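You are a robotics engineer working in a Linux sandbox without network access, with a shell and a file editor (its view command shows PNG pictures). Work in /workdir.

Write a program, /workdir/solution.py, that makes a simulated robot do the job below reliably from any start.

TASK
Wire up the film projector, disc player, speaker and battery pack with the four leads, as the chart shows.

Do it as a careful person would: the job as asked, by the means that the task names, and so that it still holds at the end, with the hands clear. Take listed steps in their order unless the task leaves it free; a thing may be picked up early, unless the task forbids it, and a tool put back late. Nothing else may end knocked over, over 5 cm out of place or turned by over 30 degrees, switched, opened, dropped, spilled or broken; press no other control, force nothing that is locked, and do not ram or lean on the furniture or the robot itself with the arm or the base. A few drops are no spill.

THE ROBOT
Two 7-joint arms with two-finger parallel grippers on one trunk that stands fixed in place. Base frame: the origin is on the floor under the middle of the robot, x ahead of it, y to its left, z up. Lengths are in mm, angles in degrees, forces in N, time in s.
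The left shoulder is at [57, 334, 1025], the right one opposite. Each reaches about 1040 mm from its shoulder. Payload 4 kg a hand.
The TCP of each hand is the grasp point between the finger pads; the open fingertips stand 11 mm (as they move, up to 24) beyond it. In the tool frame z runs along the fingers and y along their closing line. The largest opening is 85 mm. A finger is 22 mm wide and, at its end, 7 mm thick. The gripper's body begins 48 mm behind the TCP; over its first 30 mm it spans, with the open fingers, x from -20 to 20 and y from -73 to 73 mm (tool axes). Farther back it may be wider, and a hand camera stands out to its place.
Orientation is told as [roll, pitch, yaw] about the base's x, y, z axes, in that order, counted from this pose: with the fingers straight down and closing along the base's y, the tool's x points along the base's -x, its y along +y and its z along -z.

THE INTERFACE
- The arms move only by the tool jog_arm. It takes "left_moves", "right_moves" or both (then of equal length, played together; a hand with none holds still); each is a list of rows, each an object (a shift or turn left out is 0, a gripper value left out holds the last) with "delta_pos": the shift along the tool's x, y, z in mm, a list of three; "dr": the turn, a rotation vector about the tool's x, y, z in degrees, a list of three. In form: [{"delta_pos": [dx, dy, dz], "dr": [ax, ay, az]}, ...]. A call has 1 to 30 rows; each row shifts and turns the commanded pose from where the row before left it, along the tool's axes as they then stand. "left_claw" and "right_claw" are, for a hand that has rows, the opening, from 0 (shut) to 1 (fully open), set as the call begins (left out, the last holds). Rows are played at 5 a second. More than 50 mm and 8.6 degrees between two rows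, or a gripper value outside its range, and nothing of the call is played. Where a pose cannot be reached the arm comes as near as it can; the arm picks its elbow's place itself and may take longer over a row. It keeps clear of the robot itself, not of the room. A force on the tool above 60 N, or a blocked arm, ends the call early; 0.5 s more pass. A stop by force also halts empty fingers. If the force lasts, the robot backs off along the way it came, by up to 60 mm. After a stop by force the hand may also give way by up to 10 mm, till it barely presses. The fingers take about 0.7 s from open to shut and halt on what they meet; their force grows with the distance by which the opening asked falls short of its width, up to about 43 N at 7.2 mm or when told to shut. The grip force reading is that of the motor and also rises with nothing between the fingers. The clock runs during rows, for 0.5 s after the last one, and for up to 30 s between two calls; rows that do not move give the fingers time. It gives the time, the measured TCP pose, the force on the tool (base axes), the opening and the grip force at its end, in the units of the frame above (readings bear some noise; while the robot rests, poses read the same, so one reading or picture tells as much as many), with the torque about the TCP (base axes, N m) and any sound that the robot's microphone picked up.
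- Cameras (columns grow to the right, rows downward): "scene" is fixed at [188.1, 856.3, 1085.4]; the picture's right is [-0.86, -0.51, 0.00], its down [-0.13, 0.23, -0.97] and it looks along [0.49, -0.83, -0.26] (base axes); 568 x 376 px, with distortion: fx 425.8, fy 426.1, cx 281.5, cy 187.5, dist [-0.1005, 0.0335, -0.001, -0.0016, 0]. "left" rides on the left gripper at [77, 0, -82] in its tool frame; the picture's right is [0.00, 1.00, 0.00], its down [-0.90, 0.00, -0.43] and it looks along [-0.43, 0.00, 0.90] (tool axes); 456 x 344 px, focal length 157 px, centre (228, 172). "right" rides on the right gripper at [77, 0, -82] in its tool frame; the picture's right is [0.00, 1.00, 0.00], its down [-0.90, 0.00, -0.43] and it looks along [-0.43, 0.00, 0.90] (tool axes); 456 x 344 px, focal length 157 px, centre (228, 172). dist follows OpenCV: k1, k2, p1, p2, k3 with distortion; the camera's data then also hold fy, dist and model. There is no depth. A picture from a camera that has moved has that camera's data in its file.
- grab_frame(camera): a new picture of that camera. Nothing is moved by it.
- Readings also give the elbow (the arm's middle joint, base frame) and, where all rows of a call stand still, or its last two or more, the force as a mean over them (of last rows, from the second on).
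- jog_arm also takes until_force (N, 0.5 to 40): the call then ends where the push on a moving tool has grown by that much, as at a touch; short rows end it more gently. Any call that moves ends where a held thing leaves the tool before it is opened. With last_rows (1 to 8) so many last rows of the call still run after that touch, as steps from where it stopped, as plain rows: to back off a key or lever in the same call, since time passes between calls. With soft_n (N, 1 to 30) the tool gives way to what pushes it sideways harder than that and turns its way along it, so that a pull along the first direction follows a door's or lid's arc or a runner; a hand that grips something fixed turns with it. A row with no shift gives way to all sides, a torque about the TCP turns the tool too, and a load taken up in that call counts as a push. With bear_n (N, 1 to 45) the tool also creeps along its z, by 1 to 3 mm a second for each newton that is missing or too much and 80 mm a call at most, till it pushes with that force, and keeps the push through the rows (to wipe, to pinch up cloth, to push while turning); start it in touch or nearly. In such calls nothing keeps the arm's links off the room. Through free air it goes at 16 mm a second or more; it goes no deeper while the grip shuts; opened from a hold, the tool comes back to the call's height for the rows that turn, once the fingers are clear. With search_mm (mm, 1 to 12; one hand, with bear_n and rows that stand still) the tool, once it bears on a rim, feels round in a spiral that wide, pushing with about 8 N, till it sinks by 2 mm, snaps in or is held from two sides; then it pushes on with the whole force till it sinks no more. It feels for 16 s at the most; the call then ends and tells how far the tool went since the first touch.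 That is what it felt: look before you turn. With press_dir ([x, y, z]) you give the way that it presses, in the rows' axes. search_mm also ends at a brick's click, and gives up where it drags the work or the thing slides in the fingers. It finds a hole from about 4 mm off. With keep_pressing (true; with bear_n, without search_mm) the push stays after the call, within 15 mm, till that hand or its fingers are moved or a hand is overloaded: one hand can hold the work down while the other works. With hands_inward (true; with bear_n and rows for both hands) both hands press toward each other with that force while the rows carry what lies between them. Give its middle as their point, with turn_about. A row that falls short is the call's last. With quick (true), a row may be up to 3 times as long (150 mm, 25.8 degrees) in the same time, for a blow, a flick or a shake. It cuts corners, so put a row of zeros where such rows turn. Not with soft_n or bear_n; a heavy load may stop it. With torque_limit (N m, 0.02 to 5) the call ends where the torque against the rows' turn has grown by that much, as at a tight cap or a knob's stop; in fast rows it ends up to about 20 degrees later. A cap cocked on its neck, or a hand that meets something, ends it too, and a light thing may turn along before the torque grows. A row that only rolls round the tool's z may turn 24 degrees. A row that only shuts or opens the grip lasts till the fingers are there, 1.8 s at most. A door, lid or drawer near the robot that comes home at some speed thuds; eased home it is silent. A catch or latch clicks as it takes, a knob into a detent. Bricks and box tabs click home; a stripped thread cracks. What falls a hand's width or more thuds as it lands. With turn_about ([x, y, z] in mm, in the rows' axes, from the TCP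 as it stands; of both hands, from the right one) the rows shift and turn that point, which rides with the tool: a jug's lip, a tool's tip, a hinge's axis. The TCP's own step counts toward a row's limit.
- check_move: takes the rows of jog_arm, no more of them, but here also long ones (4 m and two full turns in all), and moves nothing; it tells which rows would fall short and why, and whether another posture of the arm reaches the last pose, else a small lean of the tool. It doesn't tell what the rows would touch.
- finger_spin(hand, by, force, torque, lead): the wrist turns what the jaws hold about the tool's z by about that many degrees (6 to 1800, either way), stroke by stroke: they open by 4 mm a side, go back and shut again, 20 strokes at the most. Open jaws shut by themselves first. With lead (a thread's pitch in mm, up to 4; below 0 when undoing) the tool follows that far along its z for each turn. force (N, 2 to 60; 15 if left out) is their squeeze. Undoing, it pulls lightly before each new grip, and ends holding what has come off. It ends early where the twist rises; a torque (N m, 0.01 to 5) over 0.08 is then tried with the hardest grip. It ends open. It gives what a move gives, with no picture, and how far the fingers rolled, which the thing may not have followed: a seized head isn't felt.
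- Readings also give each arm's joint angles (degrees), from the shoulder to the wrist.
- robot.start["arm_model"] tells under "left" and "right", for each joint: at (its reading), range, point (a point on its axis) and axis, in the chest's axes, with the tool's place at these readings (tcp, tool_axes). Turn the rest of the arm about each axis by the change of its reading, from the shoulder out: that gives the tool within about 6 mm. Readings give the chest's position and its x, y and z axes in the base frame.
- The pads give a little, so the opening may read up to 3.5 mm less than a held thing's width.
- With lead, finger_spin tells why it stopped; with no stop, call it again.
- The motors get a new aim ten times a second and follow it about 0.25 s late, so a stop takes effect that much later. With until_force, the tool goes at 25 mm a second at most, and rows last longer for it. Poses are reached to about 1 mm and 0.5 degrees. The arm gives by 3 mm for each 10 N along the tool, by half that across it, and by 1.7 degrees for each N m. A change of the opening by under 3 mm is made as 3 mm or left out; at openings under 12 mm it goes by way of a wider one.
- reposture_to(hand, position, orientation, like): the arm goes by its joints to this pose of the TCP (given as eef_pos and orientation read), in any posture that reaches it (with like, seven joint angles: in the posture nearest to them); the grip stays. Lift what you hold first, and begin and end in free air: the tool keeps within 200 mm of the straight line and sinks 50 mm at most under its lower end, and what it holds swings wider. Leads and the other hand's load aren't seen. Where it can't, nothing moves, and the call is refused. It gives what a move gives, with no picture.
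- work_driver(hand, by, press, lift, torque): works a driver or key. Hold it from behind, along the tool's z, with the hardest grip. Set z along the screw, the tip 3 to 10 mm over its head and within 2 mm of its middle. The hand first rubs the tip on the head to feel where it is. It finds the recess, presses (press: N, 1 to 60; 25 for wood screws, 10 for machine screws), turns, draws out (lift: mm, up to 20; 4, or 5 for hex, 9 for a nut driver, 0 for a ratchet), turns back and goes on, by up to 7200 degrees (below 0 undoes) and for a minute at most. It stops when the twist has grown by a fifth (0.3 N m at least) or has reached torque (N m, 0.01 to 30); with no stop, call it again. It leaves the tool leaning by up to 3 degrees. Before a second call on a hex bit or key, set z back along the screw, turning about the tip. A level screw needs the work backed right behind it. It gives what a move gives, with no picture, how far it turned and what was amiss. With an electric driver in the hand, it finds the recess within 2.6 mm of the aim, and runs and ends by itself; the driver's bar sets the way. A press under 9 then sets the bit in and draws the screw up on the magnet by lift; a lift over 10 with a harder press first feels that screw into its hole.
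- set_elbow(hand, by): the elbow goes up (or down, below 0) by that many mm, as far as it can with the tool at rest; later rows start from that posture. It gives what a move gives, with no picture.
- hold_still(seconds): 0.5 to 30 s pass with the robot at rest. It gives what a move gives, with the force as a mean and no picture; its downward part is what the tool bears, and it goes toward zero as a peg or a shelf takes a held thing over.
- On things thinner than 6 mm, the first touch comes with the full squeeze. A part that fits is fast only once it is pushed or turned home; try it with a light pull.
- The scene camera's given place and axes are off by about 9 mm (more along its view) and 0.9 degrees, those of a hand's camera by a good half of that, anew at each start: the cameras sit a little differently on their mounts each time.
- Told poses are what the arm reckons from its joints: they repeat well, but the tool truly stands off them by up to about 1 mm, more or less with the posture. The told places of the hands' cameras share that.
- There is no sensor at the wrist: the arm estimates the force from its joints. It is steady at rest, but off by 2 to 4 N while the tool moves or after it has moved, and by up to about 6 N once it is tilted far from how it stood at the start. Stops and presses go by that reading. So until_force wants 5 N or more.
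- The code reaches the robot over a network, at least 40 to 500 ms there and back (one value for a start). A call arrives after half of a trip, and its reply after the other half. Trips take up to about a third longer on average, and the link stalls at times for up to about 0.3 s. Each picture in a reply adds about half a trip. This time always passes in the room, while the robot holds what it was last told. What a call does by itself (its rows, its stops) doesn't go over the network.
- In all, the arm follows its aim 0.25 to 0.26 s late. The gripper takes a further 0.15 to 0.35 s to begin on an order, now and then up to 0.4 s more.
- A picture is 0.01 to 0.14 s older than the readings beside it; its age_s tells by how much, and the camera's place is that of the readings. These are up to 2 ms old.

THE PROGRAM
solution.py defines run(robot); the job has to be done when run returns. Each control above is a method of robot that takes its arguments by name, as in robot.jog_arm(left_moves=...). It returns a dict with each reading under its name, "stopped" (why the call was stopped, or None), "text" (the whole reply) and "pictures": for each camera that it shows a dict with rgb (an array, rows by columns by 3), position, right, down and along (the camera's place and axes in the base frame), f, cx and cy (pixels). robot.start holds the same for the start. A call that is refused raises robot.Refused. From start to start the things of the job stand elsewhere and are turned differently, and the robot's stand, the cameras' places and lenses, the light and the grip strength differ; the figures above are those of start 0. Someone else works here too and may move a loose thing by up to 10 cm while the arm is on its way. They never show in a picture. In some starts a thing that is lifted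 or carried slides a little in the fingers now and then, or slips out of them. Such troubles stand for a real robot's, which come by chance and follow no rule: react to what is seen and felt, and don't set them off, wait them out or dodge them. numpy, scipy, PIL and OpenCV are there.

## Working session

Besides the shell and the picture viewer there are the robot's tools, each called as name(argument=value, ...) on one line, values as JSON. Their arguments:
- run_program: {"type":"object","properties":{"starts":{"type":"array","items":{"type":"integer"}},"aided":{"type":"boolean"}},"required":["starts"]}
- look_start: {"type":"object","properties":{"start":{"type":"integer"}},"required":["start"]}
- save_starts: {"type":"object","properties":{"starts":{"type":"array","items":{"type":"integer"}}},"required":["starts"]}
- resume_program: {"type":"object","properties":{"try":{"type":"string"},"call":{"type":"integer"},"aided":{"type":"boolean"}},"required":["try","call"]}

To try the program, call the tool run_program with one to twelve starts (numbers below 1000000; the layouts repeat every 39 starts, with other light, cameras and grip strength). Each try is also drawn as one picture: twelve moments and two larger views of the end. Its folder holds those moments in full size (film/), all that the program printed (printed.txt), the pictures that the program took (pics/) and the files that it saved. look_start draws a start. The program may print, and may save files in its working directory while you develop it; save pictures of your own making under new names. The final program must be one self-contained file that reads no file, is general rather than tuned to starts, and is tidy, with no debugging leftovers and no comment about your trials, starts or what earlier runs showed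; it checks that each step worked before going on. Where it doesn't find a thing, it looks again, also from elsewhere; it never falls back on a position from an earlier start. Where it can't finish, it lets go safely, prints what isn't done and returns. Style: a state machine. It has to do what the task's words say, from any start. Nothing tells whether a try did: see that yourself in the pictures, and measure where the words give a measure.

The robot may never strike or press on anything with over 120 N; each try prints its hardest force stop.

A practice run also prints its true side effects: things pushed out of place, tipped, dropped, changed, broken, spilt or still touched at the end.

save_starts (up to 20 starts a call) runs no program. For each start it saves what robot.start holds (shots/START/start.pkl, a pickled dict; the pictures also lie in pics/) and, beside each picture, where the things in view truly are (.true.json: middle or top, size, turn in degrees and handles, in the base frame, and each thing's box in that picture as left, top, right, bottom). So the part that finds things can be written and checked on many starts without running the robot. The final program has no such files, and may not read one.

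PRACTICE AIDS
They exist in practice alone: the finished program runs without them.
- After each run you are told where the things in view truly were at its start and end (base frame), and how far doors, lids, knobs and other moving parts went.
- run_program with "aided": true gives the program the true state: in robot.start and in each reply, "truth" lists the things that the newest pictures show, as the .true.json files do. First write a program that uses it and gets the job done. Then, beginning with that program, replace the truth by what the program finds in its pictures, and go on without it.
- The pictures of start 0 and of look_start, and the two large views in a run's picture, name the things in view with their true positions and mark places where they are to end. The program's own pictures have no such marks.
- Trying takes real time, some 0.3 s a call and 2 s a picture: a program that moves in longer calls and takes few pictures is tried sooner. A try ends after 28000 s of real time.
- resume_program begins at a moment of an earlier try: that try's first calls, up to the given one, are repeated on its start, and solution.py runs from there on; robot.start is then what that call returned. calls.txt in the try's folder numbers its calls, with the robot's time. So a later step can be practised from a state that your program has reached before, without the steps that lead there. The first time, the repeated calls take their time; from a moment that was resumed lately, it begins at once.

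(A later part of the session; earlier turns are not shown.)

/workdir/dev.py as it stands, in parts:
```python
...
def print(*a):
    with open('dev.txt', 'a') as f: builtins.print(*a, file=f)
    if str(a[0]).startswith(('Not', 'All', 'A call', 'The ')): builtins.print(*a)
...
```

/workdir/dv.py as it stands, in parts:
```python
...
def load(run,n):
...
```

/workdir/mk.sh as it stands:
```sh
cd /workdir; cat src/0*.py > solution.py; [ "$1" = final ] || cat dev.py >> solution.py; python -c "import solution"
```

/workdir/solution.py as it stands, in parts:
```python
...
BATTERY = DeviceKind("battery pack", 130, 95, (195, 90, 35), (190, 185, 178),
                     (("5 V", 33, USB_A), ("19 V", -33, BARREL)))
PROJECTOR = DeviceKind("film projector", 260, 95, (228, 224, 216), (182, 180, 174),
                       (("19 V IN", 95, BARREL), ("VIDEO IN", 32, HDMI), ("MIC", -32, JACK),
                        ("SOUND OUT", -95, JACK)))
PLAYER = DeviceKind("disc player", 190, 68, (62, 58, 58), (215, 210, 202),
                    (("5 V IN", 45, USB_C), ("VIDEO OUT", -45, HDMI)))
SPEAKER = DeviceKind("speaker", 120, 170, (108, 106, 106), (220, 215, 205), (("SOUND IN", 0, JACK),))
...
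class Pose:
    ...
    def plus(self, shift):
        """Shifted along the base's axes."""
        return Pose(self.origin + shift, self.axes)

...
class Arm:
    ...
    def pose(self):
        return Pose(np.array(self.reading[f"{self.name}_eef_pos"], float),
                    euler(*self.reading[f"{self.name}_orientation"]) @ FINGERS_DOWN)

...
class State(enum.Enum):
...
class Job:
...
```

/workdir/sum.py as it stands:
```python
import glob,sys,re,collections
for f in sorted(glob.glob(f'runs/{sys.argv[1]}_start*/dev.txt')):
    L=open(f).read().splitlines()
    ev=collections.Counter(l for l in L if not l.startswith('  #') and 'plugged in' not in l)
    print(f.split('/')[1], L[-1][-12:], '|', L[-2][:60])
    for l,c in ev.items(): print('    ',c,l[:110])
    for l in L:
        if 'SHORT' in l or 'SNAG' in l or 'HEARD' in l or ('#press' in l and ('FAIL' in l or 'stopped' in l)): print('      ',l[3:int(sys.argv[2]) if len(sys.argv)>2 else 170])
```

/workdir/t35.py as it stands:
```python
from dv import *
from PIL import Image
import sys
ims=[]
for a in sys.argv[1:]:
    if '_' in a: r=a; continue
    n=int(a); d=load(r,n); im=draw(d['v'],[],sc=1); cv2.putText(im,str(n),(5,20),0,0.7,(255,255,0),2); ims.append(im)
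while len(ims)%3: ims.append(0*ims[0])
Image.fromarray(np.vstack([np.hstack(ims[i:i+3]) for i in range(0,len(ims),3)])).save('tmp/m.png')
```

```bash
cd /workdir && cat > tmp/t46.py <<'EOF'
import glob,pickle,numpy as np,sys
# leads that jump between two successive pictures that show them, with no grip in between
for r in sorted(glob.glob('runs/02[2-7]_start*')):
    last={}
    for f in sorted(glob.glob(r+'/v*.pkl')):
        d=pickle.load(open(f,'rb'))
        if d['state'] in('sight','lay_down','reseat','push','recover') or (d['state']=='grip' and d['opening']<22 ): last={}; continue
        for t in d['truth']:
            n=t['name']; c=np.array(t['centre'])
            if 'lead' not in n: continue
            if n in last and np.linalg.norm(c-last[n][0])>12: print(r[5:],n,last[n][1:],'->',f[-8:-4],d['state'],(c-last[n][0]).round())
            last[n]=(c,f[-8:-4],d['state'])
        if d['state']=='grip': last={}
EOF
python tmp/t46.py | head -30; grep -l "isn't where" runs/02[2-8]*/dev.txt; grep -c "slid in\|slipped" runs/02[2-8]*/dev.txt | grep -v ":0"
```

```text
022_start13 blue lead ('v073', 'approach') -> v074 choose [-30.  71.  -9.]
022_start15 blue lead ('v406', 'approach') -> v407 choose [ 14. -37.  22.]
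022_start33 blue lead ('v124', 'approach') -> v125 choose [-41.  -4.  -1.]
022_start33 red lead ('v124', 'approach') -> v125 choose [-2.  0. 14.]
024_start27 blue lead ('v089', 'approach') -> v090 choose [-12.  29.  -1.]
025_start17 blue lead ('v067', 'approach') -> v068 choose [ 12. -32.   5.]
025_start23 red lead ('v025', 'approach') -> v026 choose [24. 74.  2.]
025_start23 blue lead ('v167', 'approach') -> v168 choose [49. 48.  0.]
025_start28 blue lead ('v066', 'approach') -> v067 choose [ 19. -33.   8.]
026_start23 red lead ('v025', 'approach') -> v026 choose [25. 75.  2.]
runs/022_start15/dev.txt
runs/022_start33/dev.txt
runs/025_start23/dev.txt
runs/025_start7/dev.txt
runs/026_start18/dev.txt
runs/022_start36/dev.txt:1
runs/024_start27/dev.txt:1
runs/025_start7/dev.txt:5
runs/025_start9/dev.txt:1
runs/026_start18/dev.txt:1
```

```bash
cd /workdir && sh mk.sh && cat >> solution.py <<'EOF'

# fault injection: the program's beliefs are made stale
_cal = Job.calibrate
def _fcal(self):
    r = _cal(self)
    k = int(abs(self.robot.start['left_eef_pos'][0]) * 10) % 3
    shifts = [{BATTERY: (80, 0), SPEAKER: (50, 30)}, {PROJECTOR: (45, 0), PLAYER: (95, -20)}, {SPEAKER: (95, 0), PLAYER: (30, -80)}][k]
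    for d, s in shifts.items(): self.bench.faces[d] = self.bench.faces[d].plus((*s, 0))
    print('  #FAULT', {d.name: s for d, s in shifts.items()})
    return r
Job.calibrate = _fcal
_ch = Job.choose
def _fch(self):
    r = _ch(self)
    if r is State.APPROACH and self.errands in (3, 9):
        self.errand.plug = replace(self.errand.plug, pose=self.errand.plug.pose.plus((-30, 70, 0))); print('  #FAULT plug')
    return r
Job.choose = _fch
EOF
python - <<'EOF'
import pickle
for s in (0,1,3,5,6,9,10,11): print(s,int(abs(pickle.load(open(f'/workdir/shots/{s}/start.pkl','rb'))['left_eef_pos'][0])*10)%3)
EOF
```

```text
0 1
1 1
3 0
5 2
6 2
9 0
10 2
11 2
```

run_program(starts=[0,1,3,5,9,10], aided=true)

```text
start 0: the program ran to its end; ended at 774 s after 540 calls; force stops 0; side effects: none; picture: runs/029_start0/film.png
truly, at the start (base frame, mm): white lead middle [457.0, 356.0, 738.0]; white plug middle [537.0, 439.0, 745.0], turned -81.0 degrees; white plug middle [560.0, 301.0, 745.0], turned -81.0 degrees; blue lead middle [546.0, 33.0, 742.0]; blue plug middle [654.0, 166.0, 746.0], turned -91.0 degrees; blue plug middle [648.0, -104.0, 746.0], turned -91.0 degrees; red lead middle [589.0, 18.0, 742.0]; red plug middle [686.0, 26.0, 746.0], turned -113.0 degrees; red plug middle [651.0, -57.0, 746.0], turned -113.0 degrees; green lead middle [558.0, -234.0, 742.0]; green plug middle [654.0, -197.0, 745.0], turned -98.0 degrees; green plug middle [640.0, -296.0, 745.0], turned -98.0 degrees
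truly, at the end (base frame, mm): white lead middle [630.0, 314.0, 755.0]; white plug middle [712.0, 414.0, 775.0], turned -86.0 degrees; white plug middle [715.0, 214.0, 775.0], turned -93.0 degrees; blue lead middle [628.0, 155.0, 753.0]; blue plug middle [716.0, 325.0, 776.0], turned -89.0 degrees; blue plug middle [716.0, -15.0, 776.0], turned -91.0 degrees; red lead middle [632.0, 95.0, 763.0]; red plug middle [716.0, 147.0, 776.0], turned -89.0 degrees; red plug middle [716.0, 47.0, 776.0], turned -90.0 degrees; green lead middle [630.0, -203.0, 763.0]; green plug middle [719.0, -142.0, 776.0], turned -90.0 degrees; green plug middle [718.0, -264.0, 776.0], turned -90.0 degrees
All four leads are plugged in.

start 1: the program ran to its end; ended at 748 s after 481 calls; force stops 0; side effects: none; picture: runs/029_start1/film.png
truly, at the start (base frame, mm): white lead middle [489.0, 321.0, 742.0]; white plug middle [580.0, 393.0, 744.0], turned -89.0 degrees; white plug middle [584.0, 253.0, 745.0], turned -89.0 degrees; blue lead middle [413.0, -26.0, 731.0]; blue plug middle [499.0, 122.0, 746.0], turned -84.0 degrees; blue plug middle [531.0, -147.0, 746.0], turned -83.0 degrees; red lead middle [512.0, -87.0, 742.0]; red plug middle [592.0, -31.0, 746.0], turned -82.0 degrees; red plug middle [604.0, -120.0, 746.0], turned -82.0 degrees; green lead middle [534.0, -345.0, 742.0]; green plug middle [630.0, -306.0, 745.0], turned -97.0 degrees; green plug middle [618.0, -406.0, 745.0], turned -97.0 degrees; battery pack middle [744.0, 129.0, 788.0], turned -89.0 degrees; disc player middle [760.0, 320.0, 774.0], turned -90.0 degrees; film projector middle [771.0, -95.0, 788.0], turned -90.0 degrees
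truly, at the end (base frame, mm): white lead middle [577.0, 268.0, 756.0]; white plug middle [664.0, 364.0, 775.0], turned -88.0 degrees; white plug middle [649.0, 160.0, 776.0], turned -90.0 degrees; blue lead middle [576.0, 110.0, 754.0]; blue plug middle [666.0, 275.0, 776.0], turned -90.0 degrees; blue plug middle [665.0, -63.0, 776.0], turned -91.0 degrees; red lead middle [573.0, 43.0, 763.0]; red plug middle [649.0, 94.0, 776.0], turned -89.0 degrees; red plug middle [666.0, 0.0, 776.0], turned -90.0 degrees; green lead middle [580.0, -250.0, 762.0]; green plug middle [669.0, -190.0, 776.0], turned -90.0 degrees; green plug middle [667.0, -315.0, 776.0], turned -90.0 degrees
All four leads are plugged in.

start 3: the program ran to its end; ended at 1934 s after 1131 calls; force stops 0; side effects: none; picture: runs/029_start3/film.png
truly, at the start (base frame, mm): white lead middle [494.0, 297.0, 742.0]; white plug middle [573.0, 381.0, 744.0], turned -80.0 degrees; white plug middle [597.0, 244.0, 745.0], turned -80.0 degrees; blue lead middle [425.0, 93.0, 735.0]; blue plug middle [569.0, 184.0, 746.0], turned -110.0 degrees; blue plug middle [478.0, -70.0, 746.0], turned -110.0 degrees; red lead middle [544.0, -161.0, 742.0]; red plug middle [639.0, -139.0, 746.0], turned -105.0 degrees; red plug middle [616.0, -226.0, 746.0], turned -105.0 degrees; green lead middle [487.0, -360.0, 742.0]; green plug middle [539.0, -271.0, 745.0], turned -59.0 degrees; green plug middle [590.0, -357.0, 745.0], turned -59.0 degrees; battery pack middle [760.0, 130.0, 788.0], turned -90.0 degrees; disc player middle [757.0, 322.0, 774.0], turned -91.0 degrees
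truly, at the end (base frame, mm): white lead middle [584.0, 264.0, 757.0]; white plug middle [665.0, 366.0, 776.0], turned -89.0 degrees; white plug middle [666.0, 163.0, 776.0], turned -90.0 degrees; blue lead middle [578.0, 95.0, 755.0]; blue plug middle [666.0, 276.0, 776.0], turned -89.0 degrees; blue plug middle [666.0, -63.0, 776.0], turned -90.0 degrees; red lead middle [612.0, 20.0, 782.0]; red plug middle [667.0, 0.0, 776.0], turned -91.0 degrees; red plug middle [666.0, 96.0, 776.0], turned -88.0 degrees; green lead middle [582.0, -249.0, 761.0]; green plug middle [669.0, -190.0, 776.0], turned -90.0 degrees; green plug middle [669.0, -315.0, 776.0], turned -90.0 degrees
All four leads are plugged in.

start 5: the program ran to its end; ended at 1036 s after 560 calls; force stops 0; side effects: none; picture: runs/029_start5/film.png
truly, at the start (base frame, mm): white lead middle [463.0, 421.0, 742.0]; white plug middle [561.0, 482.0, 744.0], turned -95.0 degrees; white plug middle [550.0, 343.0, 745.0], turned -95.0 degrees; blue lead middle [416.0, 168.0, 731.0]; blue plug middle [541.0, 282.0, 746.0], turned -100.0 degrees; blue plug middle [492.0, 17.0, 746.0], turned -99.0 degrees; red lead middle [533.0, -38.0, 742.0]; red plug middle [628.0, -11.0, 746.0], turned -101.0 degrees; red plug middle [608.0, -99.0, 746.0], turned -101.0 degrees; green lead middle [455.0, -227.0, 742.0]; green plug middle [530.0, -157.0, 745.0], turned -76.0 degrees; green plug middle [555.0, -254.0, 745.0], turned -76.0 degrees; battery pack middle [748.0, 232.0, 788.0], turned -91.0 degrees; speaker middle [760.0, -215.0, 825.0], turned -90.0 degrees; disc player middle [757.0, 422.0, 774.0], turned -92.0 degrees
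truly, at the end (base frame, mm): white lead middle [577.0, 370.0, 757.0]; white plug middle [665.0, 465.0, 775.0], turned -88.0 degrees; white plug middle [654.0, 267.0, 776.0], turned -92.0 degrees; blue lead middle [576.0, 211.0, 755.0]; blue plug middle [665.0, 376.0, 777.0], turned -90.0 degrees; blue plug middle [666.0, 37.0, 776.0], turned -91.0 degrees; red lead middle [575.0, 150.0, 762.0]; red plug middle [655.0, 200.0, 776.0], turned -90.0 degrees; green lead middle [580.0, -151.0, 764.0]; green plug middle [668.0, -90.0, 776.0], turned -90.0 degrees; green plug middle [668.0, -215.0, 776.0], turned -91.0 degrees; disc player middle [761.0, 421.0, 774.0], turned -90.0 degrees
All four leads are plugged in.

start 9: the program ran to its end; ended at 1494 s after 982 calls; force stops 0; side effects: none; picture: runs/029_start9/film.png
truly, at the start (base frame, mm): white lead middle [412.0, 300.0, 739.0]; white plug middle [485.0, 389.0, 744.0], turned -77.0 degrees; white plug middle [518.0, 253.0, 745.0], turned -77.0 degrees; blue lead middle [447.0, 96.0, 740.0]; blue plug middle [580.0, 203.0, 746.0], turned -103.0 degrees; blue plug middle [518.0, -59.0, 746.0], turned -103.0 degrees; red lead middle [512.0, -134.0, 742.0]; red plug middle [607.0, -110.0, 746.0], turned -103.0 degrees; red plug middle [586.0, -197.0, 746.0], turned -103.0 degrees; green lead middle [483.0, -313.0, 742.0]; green plug middle [572.0, -261.0, 745.0], turned -89.0 degrees; green plug middle [575.0, -361.0, 745.0], turned -89.0 degrees; speaker middle [760.0, -315.0, 825.0], turned -90.0 degrees; film projector middle [771.0, -95.0, 788.0], turned -90.0 degrees
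truly, at the end (base frame, mm): white lead middle [582.0, 264.0, 758.0]; white plug middle [665.0, 363.0, 776.0], turned -90.0 degrees; white plug middle [665.0, 163.0, 776.0], turned -90.0 degrees; blue lead middle [578.0, 106.0, 753.0]; blue plug middle [666.0, 272.0, 776.0], turned -90.0 degrees; blue plug middle [666.0, -63.0, 776.0], turned -90.0 degrees; red lead middle [589.0, 27.0, 754.0]; red plug middle [659.0, -4.0, 746.0], turned -142.0 degrees; red plug middle [667.0, 1.0, 776.0], turned -90.0 degrees; green lead middle [581.0, -249.0, 761.0]; green plug middle [669.0, -190.0, 776.0], turned -90.0 degrees
Not done: 19 V of the battery pack is empty.

start 10: the program ran to its end; ended at 736 s after 542 calls; force stops 0; side effects: none; picture: runs/029_start10/film.png
truly, at the start (base frame, mm): white lead middle [508.0, 350.0, 742.0]; white plug middle [599.0, 422.0, 744.0], turned -89.0 degrees; white plug middle [602.0, 282.0, 745.0], turned -89.0 degrees; blue lead middle [482.0, 69.0, 742.0]; blue plug middle [591.0, 200.0, 746.0], turned -92.0 degrees; blue plug middle [583.0, -70.0, 746.0], turned -92.0 degrees; red lead middle [484.0, -171.0, 742.0]; red plug middle [565.0, -117.0, 746.0], turned -84.0 degrees; red plug middle [575.0, -206.0, 746.0], turned -84.0 degrees; green lead middle [505.0, -280.0, 742.0]; green plug middle [607.0, -262.0, 745.0], turned -109.0 degrees; green plug middle [574.0, -357.0, 745.0], turned -109.0 degrees; battery pack middle [760.0, 130.0, 788.0], turned -90.0 degrees; disc player middle [760.0, 320.0, 774.0], turned -90.0 degrees
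truly, at the end (base frame, mm): white lead middle [584.0, 265.0, 757.0]; white plug middle [665.0, 365.0, 776.0], turned -90.0 degrees; white plug middle [666.0, 163.0, 776.0], turned -90.0 degrees; blue lead middle [579.0, 107.0, 753.0]; blue plug middle [666.0, 275.0, 775.0], turned -90.0 degrees; blue plug middle [666.0, -63.0, 776.0], turned -90.0 degrees; red lead middle [582.0, 51.0, 760.0]; red plug middle [666.0, 97.0, 775.0], turned -90.0 degrees; red plug middle [667.0, 0.0, 776.0], turned -90.0 degrees; green lead middle [581.0, -252.0, 764.0]; green plug middle [669.0, -190.0, 776.0], turned -90.0 degrees; green plug middle [668.0, -314.0, 776.0], turned -89.0 degrees
All four leads are plugged in.
```

```bash
cd /workdir && sh mk.sh && python sum.py 029 150 | grep -v "moved out of" | cut -c1-170
```

```text
029_start0  v135 t=774  | All four leads are plugged in.
     1 19 V of the battery pack: the plug isn't where it seemed to be
     1 19 V of the battery pack: the hand or the cord has caught on something
     1 19 V of the battery pack: the plug is laid down to be taken anew
     1 SOUND OUT of the film projector: the plug isn't where it seemed to be
       MOVE SHORT left [733.9  27.  836.8   0.   12.    0. ] [716.8  37.3 843.9   0.1   9.4   1.9] [-28.9   9.9  14.6] 
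       MOVE SHORT left [677.3  29.5 815.3 -23.   20.    0. ] [710.5  20.6 826.7 -11.4  17.4  -0.2] [-0.2 -1.   0.6] stopped in row 3 (left hand): the held
       SNAG in grip v32 ['stopped in row 3 (left hand): the held thing left the tool; the commanded pose is now the ', '']
029_start1  v129 t=748  | All four leads are plugged in.
     1 19 V IN of the film projector: the plug isn't where it seemed to be
     1 VIDEO IN of the film projector: the plug isn't where it seemed to be
     1 5 V IN of the disc player: the hand or the cord has caught on something
     1 5 V IN of the disc player: the plug is laid down to be taken anew
       MOVE SHORT left [686.8 408.9 825.7   0.3   0.2   0. ] [656.6 403.7 827.2   0.6   4.5  -0.2] [-0.4 -1.1  1.7] stopped in row 5 (left hand): the forc
       SNAG in sight v77 ['stopped in row 5 (left hand): the force on the tool changed by as much as was asked; the c', '']
029_start10  v132 t=736  | All four leads are plugged in.
     1 19 V IN of the film projector: the plug isn't where it seemed to be
     1 SOUND IN of the speaker: the hand or the cord has caught on something
     1 SOUND IN of the speaker: the plug is laid down to be taken anew
     1 SOUND IN of the speaker: the plug isn't where it seemed to be
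       MOVE SHORT right [ 682.6 -381.9  825.1    0.2    7.2   -0. ] [ 660.9 -375.4  825.7   -5.9    9.5    0.2] [-1.8 -0.7 -0.2] stopped in row 8 (right h
       SNAG in sight v53 ['', 'stopped in row 8 (right hand): the force on the tool changed by as much as was asked; the ']
029_start3 v233 t=1934  | All four leads are plugged in.
     2 19 V of the battery pack: the hand or the cord has caught on something
     1 19 V of the battery pack: the plug isn't where it seemed to be
     2 19 V of the battery pack: the plug is laid down to be taken anew
     1 19 V of the battery pack: the fingers came down on something
     1 SOUND IN of the speaker: pressed home
     1 VIDEO IN of the film projector: pressed home
     1 19 V IN of the film projector: the plug isn't in the socket
     1 19 V IN of the film projector: the hand or the cord has caught on something
     1 SOUND OUT of the film projector: pressed home
     2 19 V IN of the film projector: the plug is laid down to be taken anew
     1 5 V of the battery pack: pressed home
     1 5 V IN of the disc player: pressed home
     1 VIDEO OUT of the disc player: pressed home
       MOVE SHORT right [669.9  34.8 824.    0.1   0.    0. ] [653.7 -22.3 825.7  -5.2   6.5  -0.2] [-3.6  1.8 -2.4] stopped in row 6 (right hand): the fo
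       SNAG in sight v26 ['', 'stopped in row 6 (right hand): the force on the tool changed by as much as was asked; the ']
       MOVE SHORT left [466.9 -40.9 773.1  77.5  -0.    0. ] [540.7 -23.4 777.4  77.7   0.2  -1.2] [6.7 1.2 0.5] stopped in row 4 (left hand): the force o
       SNAG in lay_down v115 ['stopped in row 4 (left hand): the force on the tool changed by as much as was asked; the c', '']
       HEARD lay_down pop t=962
       press jack FAIL   w 7.5 maxF 40 lat [4.7 7.1] off [1.  1.2] 13.3:6(-0.9) 13.3:9(-0.8) 13.4:15(-0.9) 14.7:14(-0.6) 15.0:16(0.3) 15.0:17(0.4) 15.1:22
       press HDMI FAIL   w 7.1 maxF 43 lat [ 3.7 12.2] off [1. 2.] 7.7:5(-0.4) 7.8:9(-0.9) 8.0:13(-1.4) 8.8:11(1.0) 8.9:17(1.1) 8.9:18(1.1) 9.6:20(1.4) 9.
       MOVE SHORT right [422.9  35.9 772.7 -59.5  -0.    0. ] [448.1  37.6 774.9 -60.2   0.3   0.9] [ 6.1  2.6 -1.4] stopped in row 5 (right hand): the fo
       SNAG in lay_down v160 ['', 'stopped in row 5 (right hand): the force on the tool changed by as much as was asked; the ']
       MOVE SHORT right [ 420.  -560.   989.8    0.    -0.     0. ] [ 427.3 -560.8  990.5    0.6   -0.9    0.4] [-0.1 -0.5 -2. ] 
       MOVE SHORT right [581.8 -64.1 854.8   0.   35.    0. ] [580.1 -64.6 849.1   0.5  34.9  -0.6] [1.9 0.5 0.3] 
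       press jack FAIL   w 7.5 maxF 42 lat [5.7 8.1] off [1.3 1.6] 13.8:4(0.1) 13.8:10(-0.3) 13.9:13(-0.5) 14.4:14(0.5) 14.5:15(1.4) 15.1:17(1.6) 15.3:20(
       press USB-A FAIL   w 7.1 maxF 41 lat [ 5.9 12.6] off [1.2 2. ] 9.7:2(-1.5) 10.0:6(-1.2) 10.0:11(-1.2) 10.1:15(-1.2) 10.9:16(-0.4) 10.8:18(0.2) 10.8
       press USB-C FAIL   w 7.1 maxF 38 lat [5.9 7.3] off [1.4 3. ] 6.3:4(-0.5) 6.3:9(-0.5) 6.3:16(-0.5) 6.4:19(-0.6) 6.4:22(0.5) 6.2:25(1.0) 6.6:27(0.2) 
       press HDMI FAIL   w 7.1 maxF 37 lat [3.5 7.3] off [1.2 2.6] 11.4:3(-1.5) 11.2:7(-0.8) 11.3:13(-1.1) 11.3:16(-0.8) 11.6:18(1.5) 11.5:21(0.9) 11.5:22
029_start5 v135 t=1036  | All four leads are plugged in.
     1 19 V IN of the film projector: the plug isn't where it seemed to be
     1 SOUND IN of the speaker: the hand or the cord has caught on something
     1 SOUND IN of the speaker: the plug is laid down to be taken anew
     1 SOUND IN of the speaker: the plug isn't where it seemed to be
     1 VIDEO OUT of the disc player: the plug hasn't snapped home
     1 VIDEO OUT of the disc player: pressed home
       MOVE SHORT right [ 676.1 -274.3  826.7   -0.1    6.9    0. ] [ 648.7 -268.   827.5   -8.8    9.1    0. ] [0.3 0.8 1. ] stopped in row 8 (right hand
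       SNAG in sight v54 ['', 'stopped in row 8 (right hand): the force on the tool changed by as much as was asked; the ']
       press HDMI FAIL   w 20.7 maxF 23 lat [15.5  4.8] off [4.2 0.2] -0.4:4(0.1) 0.7:8(-0.1) 1.2:12(-0.1) 1.6:15(-0.1) 4.9:14(-0.0) 5.3:15(0.1) 6.7:15(0.
029_start9 v310 t=1494  | Not done: 19 V of the battery pack is empty.
     2 19 V of the battery pack: the hand or the cord has caught on something
     7 19 V of the battery pack: the plug isn't where it seemed to be
     1 19 V of the battery pack: the plug is laid down to be taken anew
     1 19 V IN of the film projector: pressed home
     5 No loose red plug is in sight.
     1 Not done: 19 V of the battery pack is empty.
       MOVE SHORT right [669.4  34.2 823.7  -0.1   0.1  -0. ] [655.   10.4 824.2  -2.6   2.3  -0.3] [-2.9 -3.2 -0.7] stopped in row 7 (right hand): the fo
       SNAG in sight v27 ['', 'stopped in row 7 (right hand): the force on the tool changed by as much as was asked; the ']
       MOVE SHORT right [ 420.  -560.   989.5    0.    -0.     0. ] [ 424.9 -563.5  983.9    0.6    1.1    0.7] [ 1.7  0.7 -0.7] 
       MOVE SHORT right [717.1   1.4 901.5   0.   12.    0. ] [717.2  -1.4 895.4  -0.1  11.6  -0.5] [ 1.4 -0.9  0.9] 
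       MOVE SHORT left [402.6 -29.3 771.8  99.5  -0.    0. ] [527.3  35.2 776.3  99.8  -0.8  -1.6] [ 6.3 -2.   3.1] stopped in row 2 (left hand): the forc
       SNAG in lay_down v114 ['stopped in row 2 (left hand): the force on the tool changed by as much as was asked; the c', '']
       press barrel FAIL   w 3.2 maxF 31 lat [3.4 6.9] off [2.5 3.9] -4.3:0(-0.2) -3.7:4(-0.4) -2.4:8(-0.6) -1.4:10(-0.2) -0.6:11(0.1) 0.4:13(-0.7) 0.9:13
       MOVE SHORT left [534.9 249.7 888.9   0.   10.    0. ] [533.2 255.6 890.   -0.5   9.5   0. ] [-1.8 -0.3  2.3] 
       MOVE SHORT right [634.9  -0.6 889.5   0.   -0.    0. ] [637.9   4.6 889.1  -0.3   0.4   0. ] [-0.8 -2.6  0.7] 
```

```bash
cd /workdir && grep -v "#hold\|#seated" runs/029_start9/dev.txt | cut -c1-150 | sed -n 3,62p
```

```text
  #cal [(array([-3. , -1.9, -6.3,  0.4,  0.1,  0.3]), np.float64(738.93)), (array([-3.8,  0.2,  0. ,  0.1,  0.3,  0.1]), np.float64(739.45))] {'b': ar
  #FAULT {'battery pack': (80, 0), 'speaker': (50, 30)}
  #search red [('barrel', array([ 606.8, -110.4]), -13, 0.74), ('barrel', array([ 586.1, -197.9]), -14, 0.78)]
  #search green [('jack', array([ 571.6, -260.5]), 2, 0.81), ('jack', array([ 573.6, -360.5]), 1, 0.86)]
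  #search blue [('HDMI', array([581.5, 203.2]), -12, 0.88), ('HDMI', array([518.8, -61. ]), -16, 0.89)]
  #search white [('USB-C', array([487.3, 389.9]), 14, 0.81), ('USB-A', array([519.6, 252. ]), 12, 0.84)]
  #clear -> CHOOSE v22 t=74 
  #search red [('barrel', array([ 607.3, -109. ]), -14, 0.77), ('barrel', array([ 586.7, -196.4]), -12, 0.74)]
  #plan right PLUG_IN [-14.5   0. ] 0.8 6 6 [ 598.6 -107.6  766.9  -13.7   20. ] False 
  #grip -> SIGHT v27 t=96 right
  #MOVE SHORT right [669.4  34.2 823.7  -0.1   0.1  -0. ] [655.   10.4 824.2  -2.6   2.3  -0.3] [-2.9 -3.2 -0.7] stopped in row 7 (right hand): the fo
  #SNAG in sight v27 ['', 'stopped in row 7 (right hand): the force on the tool changed by as much as was asked; the ']
19 V of the battery pack: the hand or the cord has caught on something
  #MOVE SHORT right [ 420.  -560.   989.5    0.    -0.     0. ] [ 424.9 -563.5  983.9    0.6    1.1    0.7] [ 1.7  0.7 -0.7] 
  #recover -> INSPECT v31 t=135 
  #locate speaker True v32 [ 680.6 -314.7   -0. ] [ 680. -315.   -0.]
  #locate film projector True v34 [681.  -93.6  -0. ] [680. -94.  -0.]
  #MOVE SHORT right [717.1   1.4 901.5   0.   12.    0. ] [717.2  -1.4 895.4  -0.1  11.6  -0.5] [ 1.4 -0.9  0.9] 
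  #locate battery pack True v38 [680.4 129.3  -0.2] [680. 130.  -0.]
  #locate disc player True v41 [654.1 319.3   0.6] [654. 320.  -0.]
  #inspect -> CHOOSE v43 t=171 
  #search red [('barrel', array([ 611.3, -109.8]), -17, 0.76), ('barrel', array([ 587.5, -175.1]), -13, 0.79)]
  #FAULT plug
19 V of the battery pack: the plug isn't where it seemed to be
  #approach -> CHOOSE v45 t=180 
  #search red [('barrel', array([ 611.5, -110. ]), -17, 0.78), ('barrel', array([ 587.6, -175.4]), -13, 0.76)]
  #plan right SHIFT [-14.5   0. ] 0.8 6 6 [ 610.9 -110.1  764.6  -17.3   -0. ] [577.5 -47. ] 
  #grip -> LAY_DOWN v48 t=200 right
19 V of the battery pack: the plug is laid down to be taken anew
  #lay_down -> CHOOSE v48 t=210 right
  #search red [('barrel', array([578.6, -47.3]), -5, 0.76), ('barrel', array([ 587.1, -174.6]), -18, 0.77)]
  #plan right PLUG_IN [-14.5   0. ] 0.8 6 6 [ 578.2 -172.   766.9  -17.8   20. ] False 
  #grip -> SIGHT v52 t=227 right
  #sees True [680.7 -93.4  -0.3] [680. -94.  -0.] true-est [ 0.2 -0.   0.9] dyaw 0 dpitch -0
  #sees True [680.9 -93.4  -0.3] [680. -94.  -0.] true-est [ 0.3 -0.1  0.5] dyaw 0 dpitch 0
  #press barrel SNAP snap  w 11.6 maxF 19 lat [4.6 2.9] off [0.4 0.2] 0.1:-1(-0.1) 1.0:4(-0.2) 2.0:5(0.1) 3.2:10(-0.2) 3.7:12(-0.1) 3.9:14(0.2) 4.1:15
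  #push -> RELEASE v55 t=258 right
19 V IN of the film projector: plugged in
  #search green [('jack', array([ 571.1, -260.3]), 2, 0.79), ('jack', array([ 573.8, -360.4]), 1, 0.86)]
  #search blue [('HDMI', array([581.5, 203.3]), -12, 0.88), ('HDMI', array([518.7, -61. ]), -15, 0.88)]
  #search white [('USB-C', array([487. , 389.7]), 14, 0.83), ('USB-C', array([519.6, 251.7]), 12, 0.84)]
  #search red [('barrel', array([611.9, -27.7]), -88, 0.86)]
  #clear -> CHOOSE v59 t=278 
  #search green [('jack', array([ 571.6, -260.3]), 2, 0.78), ('jack', array([ 573.8, -360.4]), 1, 0.87)]
  #plan right PLUG_IN [-14.5   0. ] 0.8 6 6 [ 561.9 -261.2  766.9    1.6   20. ] False 
  #grip -> SIGHT v63 t=295 right
  #sees True [680.4 -93.3  -0.2] [680. -94.  -0.] true-est [-0.8  0.1  0.7] dyaw 0 dpitch 0
  #sees True [681.  -93.5  -0.4] [680. -94.  -0.] true-est [-1. -0.  1.] dyaw -0 dpitch -0
  #press jack SNAP snap  w 10.8 maxF 21 lat [3.8 3.4] off [1.1 1.2] 0.8:-1(0.1) 2.6:2(-0.0) 4.1:2(-0.2) 7.2:4(0.1) 7.9:8(0.0) 8.6:12(0.0) 9.5:14(-0.1)
  #push -> RELEASE v66 t=321 right
SOUND OUT of the film projector: plugged in
  #search green [('jack', array([ 579. , -356.7]), -48, 0.78)]
  #plan right PLUG_IN [-14.5   0. ] 0.8 6 6 [ 570.8 -347.8  767.   -47.4   27. ] False 
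  #grip -> SIGHT v70 t=341 right
  #sees True [ 680.  -314.7   -0.1] [ 680. -315.   -0.] true-est [ 1.  -0.7  1. ] dyaw 1 dpitch -0
  #sees True [ 681.6 -314.3   -0.1] [ 680. -315.   -0.] true-est [ 0.9 -0.4  0.6] dyaw 0 dpitch -0
  #press jack SNAP snap  w 10.8 maxF 10 lat [3.2 3.3] off [0.3 0.2] 0.2:0(0.2) 1.8:3(-0.0) 4.2:2(-0.1) 5.9:4(0.2) 7.3:6(0.1) 8.6:10(0.1) 11.6:9(0.1)
  #push -> RELEASE v73 t=361 right
SOUND IN of the speaker: plugged in
  #search blue [('HDMI', array([581.5, 203.3]), -11, 0.88), ('HDMI', array([518.9, -60.9]), -15, 0.88)]
```

```bash
cd /workdir && grep -v "#hold\|#seated\|#sees\|#locate" runs/029_start9/dev.txt | cut -c1-130 | sed -n '/VIDEO OUT of the disc player: plugged/,$p' | head -24; echo; grep -v "#hold\|#seated\|#sees\|#locate\|#press" runs/029_start3/dev.txt | cut -c1-130 | grep -B3 -A1 "plan.*TUG" | head -40; python t35.py 029_start9 113 114 135 029_start3 115 160 161
```

```text
VIDEO OUT of the disc player: plugged in
  #search red [('barrel', array([612.2, -29.3]), -88, 0.85)]
  #plan left TUG [-92.9 -69.5] 0.5 1.5 1.5 [542.1  47.6 763.8  99.5  -0. ] [508.2 -30.3] 
  #grip -> LAY_DOWN v114 t=672 left
  #MOVE SHORT left [402.6 -29.3 771.8  99.5  -0.    0. ] [527.3  35.2 776.3  99.8  -0.8  -1.6] [ 6.3 -2.   3.1] stopped in row 2 (
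  #SNAG in lay_down v114 ['stopped in row 2 (left hand): the force on the tool changed by as much as was asked; the c', '']
19 V of the battery pack: the hand or the cord has caught on something
  #recover -> INSPECT v118 t=699 
  #inspect -> RESEAT v123 t=714 right
  #press barrel FAIL   w 3.2 maxF 31 lat [3.4 6.9] off [2.5 3.9] -4.3:0(-0.2) -3.7:4(-0.4) -2.4:8(-0.6) -1.4:10(-0.2) -0.6:11(0.1)
19 V IN of the film projector: pressed home
  #reseat -> CHOOSE v125 t=776 right
  #search red [('barrel', array([659.9,  -1.9]), -51, 0.73)]
19 V of the battery pack: the plug isn't where it seemed to be
  #approach -> CHOOSE v129 t=796 
  #search red []
No loose red plug is in sight.
  #inspect -> CHOOSE v159 t=917 
  #search red [('barrel', array([659.2,  -1.2]), -51, 0.72)]
19 V of the battery pack: the plug isn't where it seemed to be
  #approach -> CHOOSE v166 t=937 
  #search red []
No loose red plug is in sight.
  #inspect -> CHOOSE v196 t=1057 

  #push -> RELEASE v111 t=773 left
VIDEO OUT of the disc player: plugged in
  #search red [('barrel', array([580.1, -43.5]), -106, 0.77)]
  #plan left TUG [-102.2  -62.1] 0.5 1.5 1.5 [545.4  59.7 765.1  79.5  -0. ] [496.1 -43.5] 
19 V of the battery pack: the fingers came down on something
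  #grip -> CHOOSE v113 t=808 left
  #search red [('barrel', array([585.6, -40.9]), -105, 0.76)]
  #plan left TUG [-43.   -0.3] 0.5 4 4 [592.6 -12.2 765.1  77.5  -0. ] [496.6 -40.9] 
  #grip -> LAY_DOWN v115 t=840 left
--
  #recover -> INSPECT v119 t=876 
  #inspect -> CHOOSE v131 t=923 
  #search red [('barrel', array([583.6, -42. ]), -103, 0.74)]
  #plan left TUG [-60.7 -26.6] 0.5 4 4 [568.6  16.6 765.1 -33.8  -0. ] [497.6 -44. ] 
  #grip -> LAY_DOWN v133 t=955 left
--
19 V IN of the film projector: the plug isn't in the socket
  #reseat -> CHOOSE v157 t=1230 right
  #search red [('barrel', array([567.5, -25.1]), -62, 0.72)]
  #plan right TUG [-92.8  -4.7] 0.5 4 4 [530.9  42.7 764.7 -59.5  -0. ] [496.5   5.9] 
  #grip -> LAY_DOWN v160 t=1266 right
--
SOUND OUT of the film projector: pressed home
  #reseat -> CHOOSE v172 t=1399 right
  #search red [('barrel', array([538.1,  -8.4]), -81, 0.83)]
  #plan right TUG [-52.8  -2.1] 0.5 1.5 1.5 [529.2  29.6 764.7 -72.5  -0. ] [497.1   3.6] 
  #grip -> LAY_DOWN v174 t=1420 right
```

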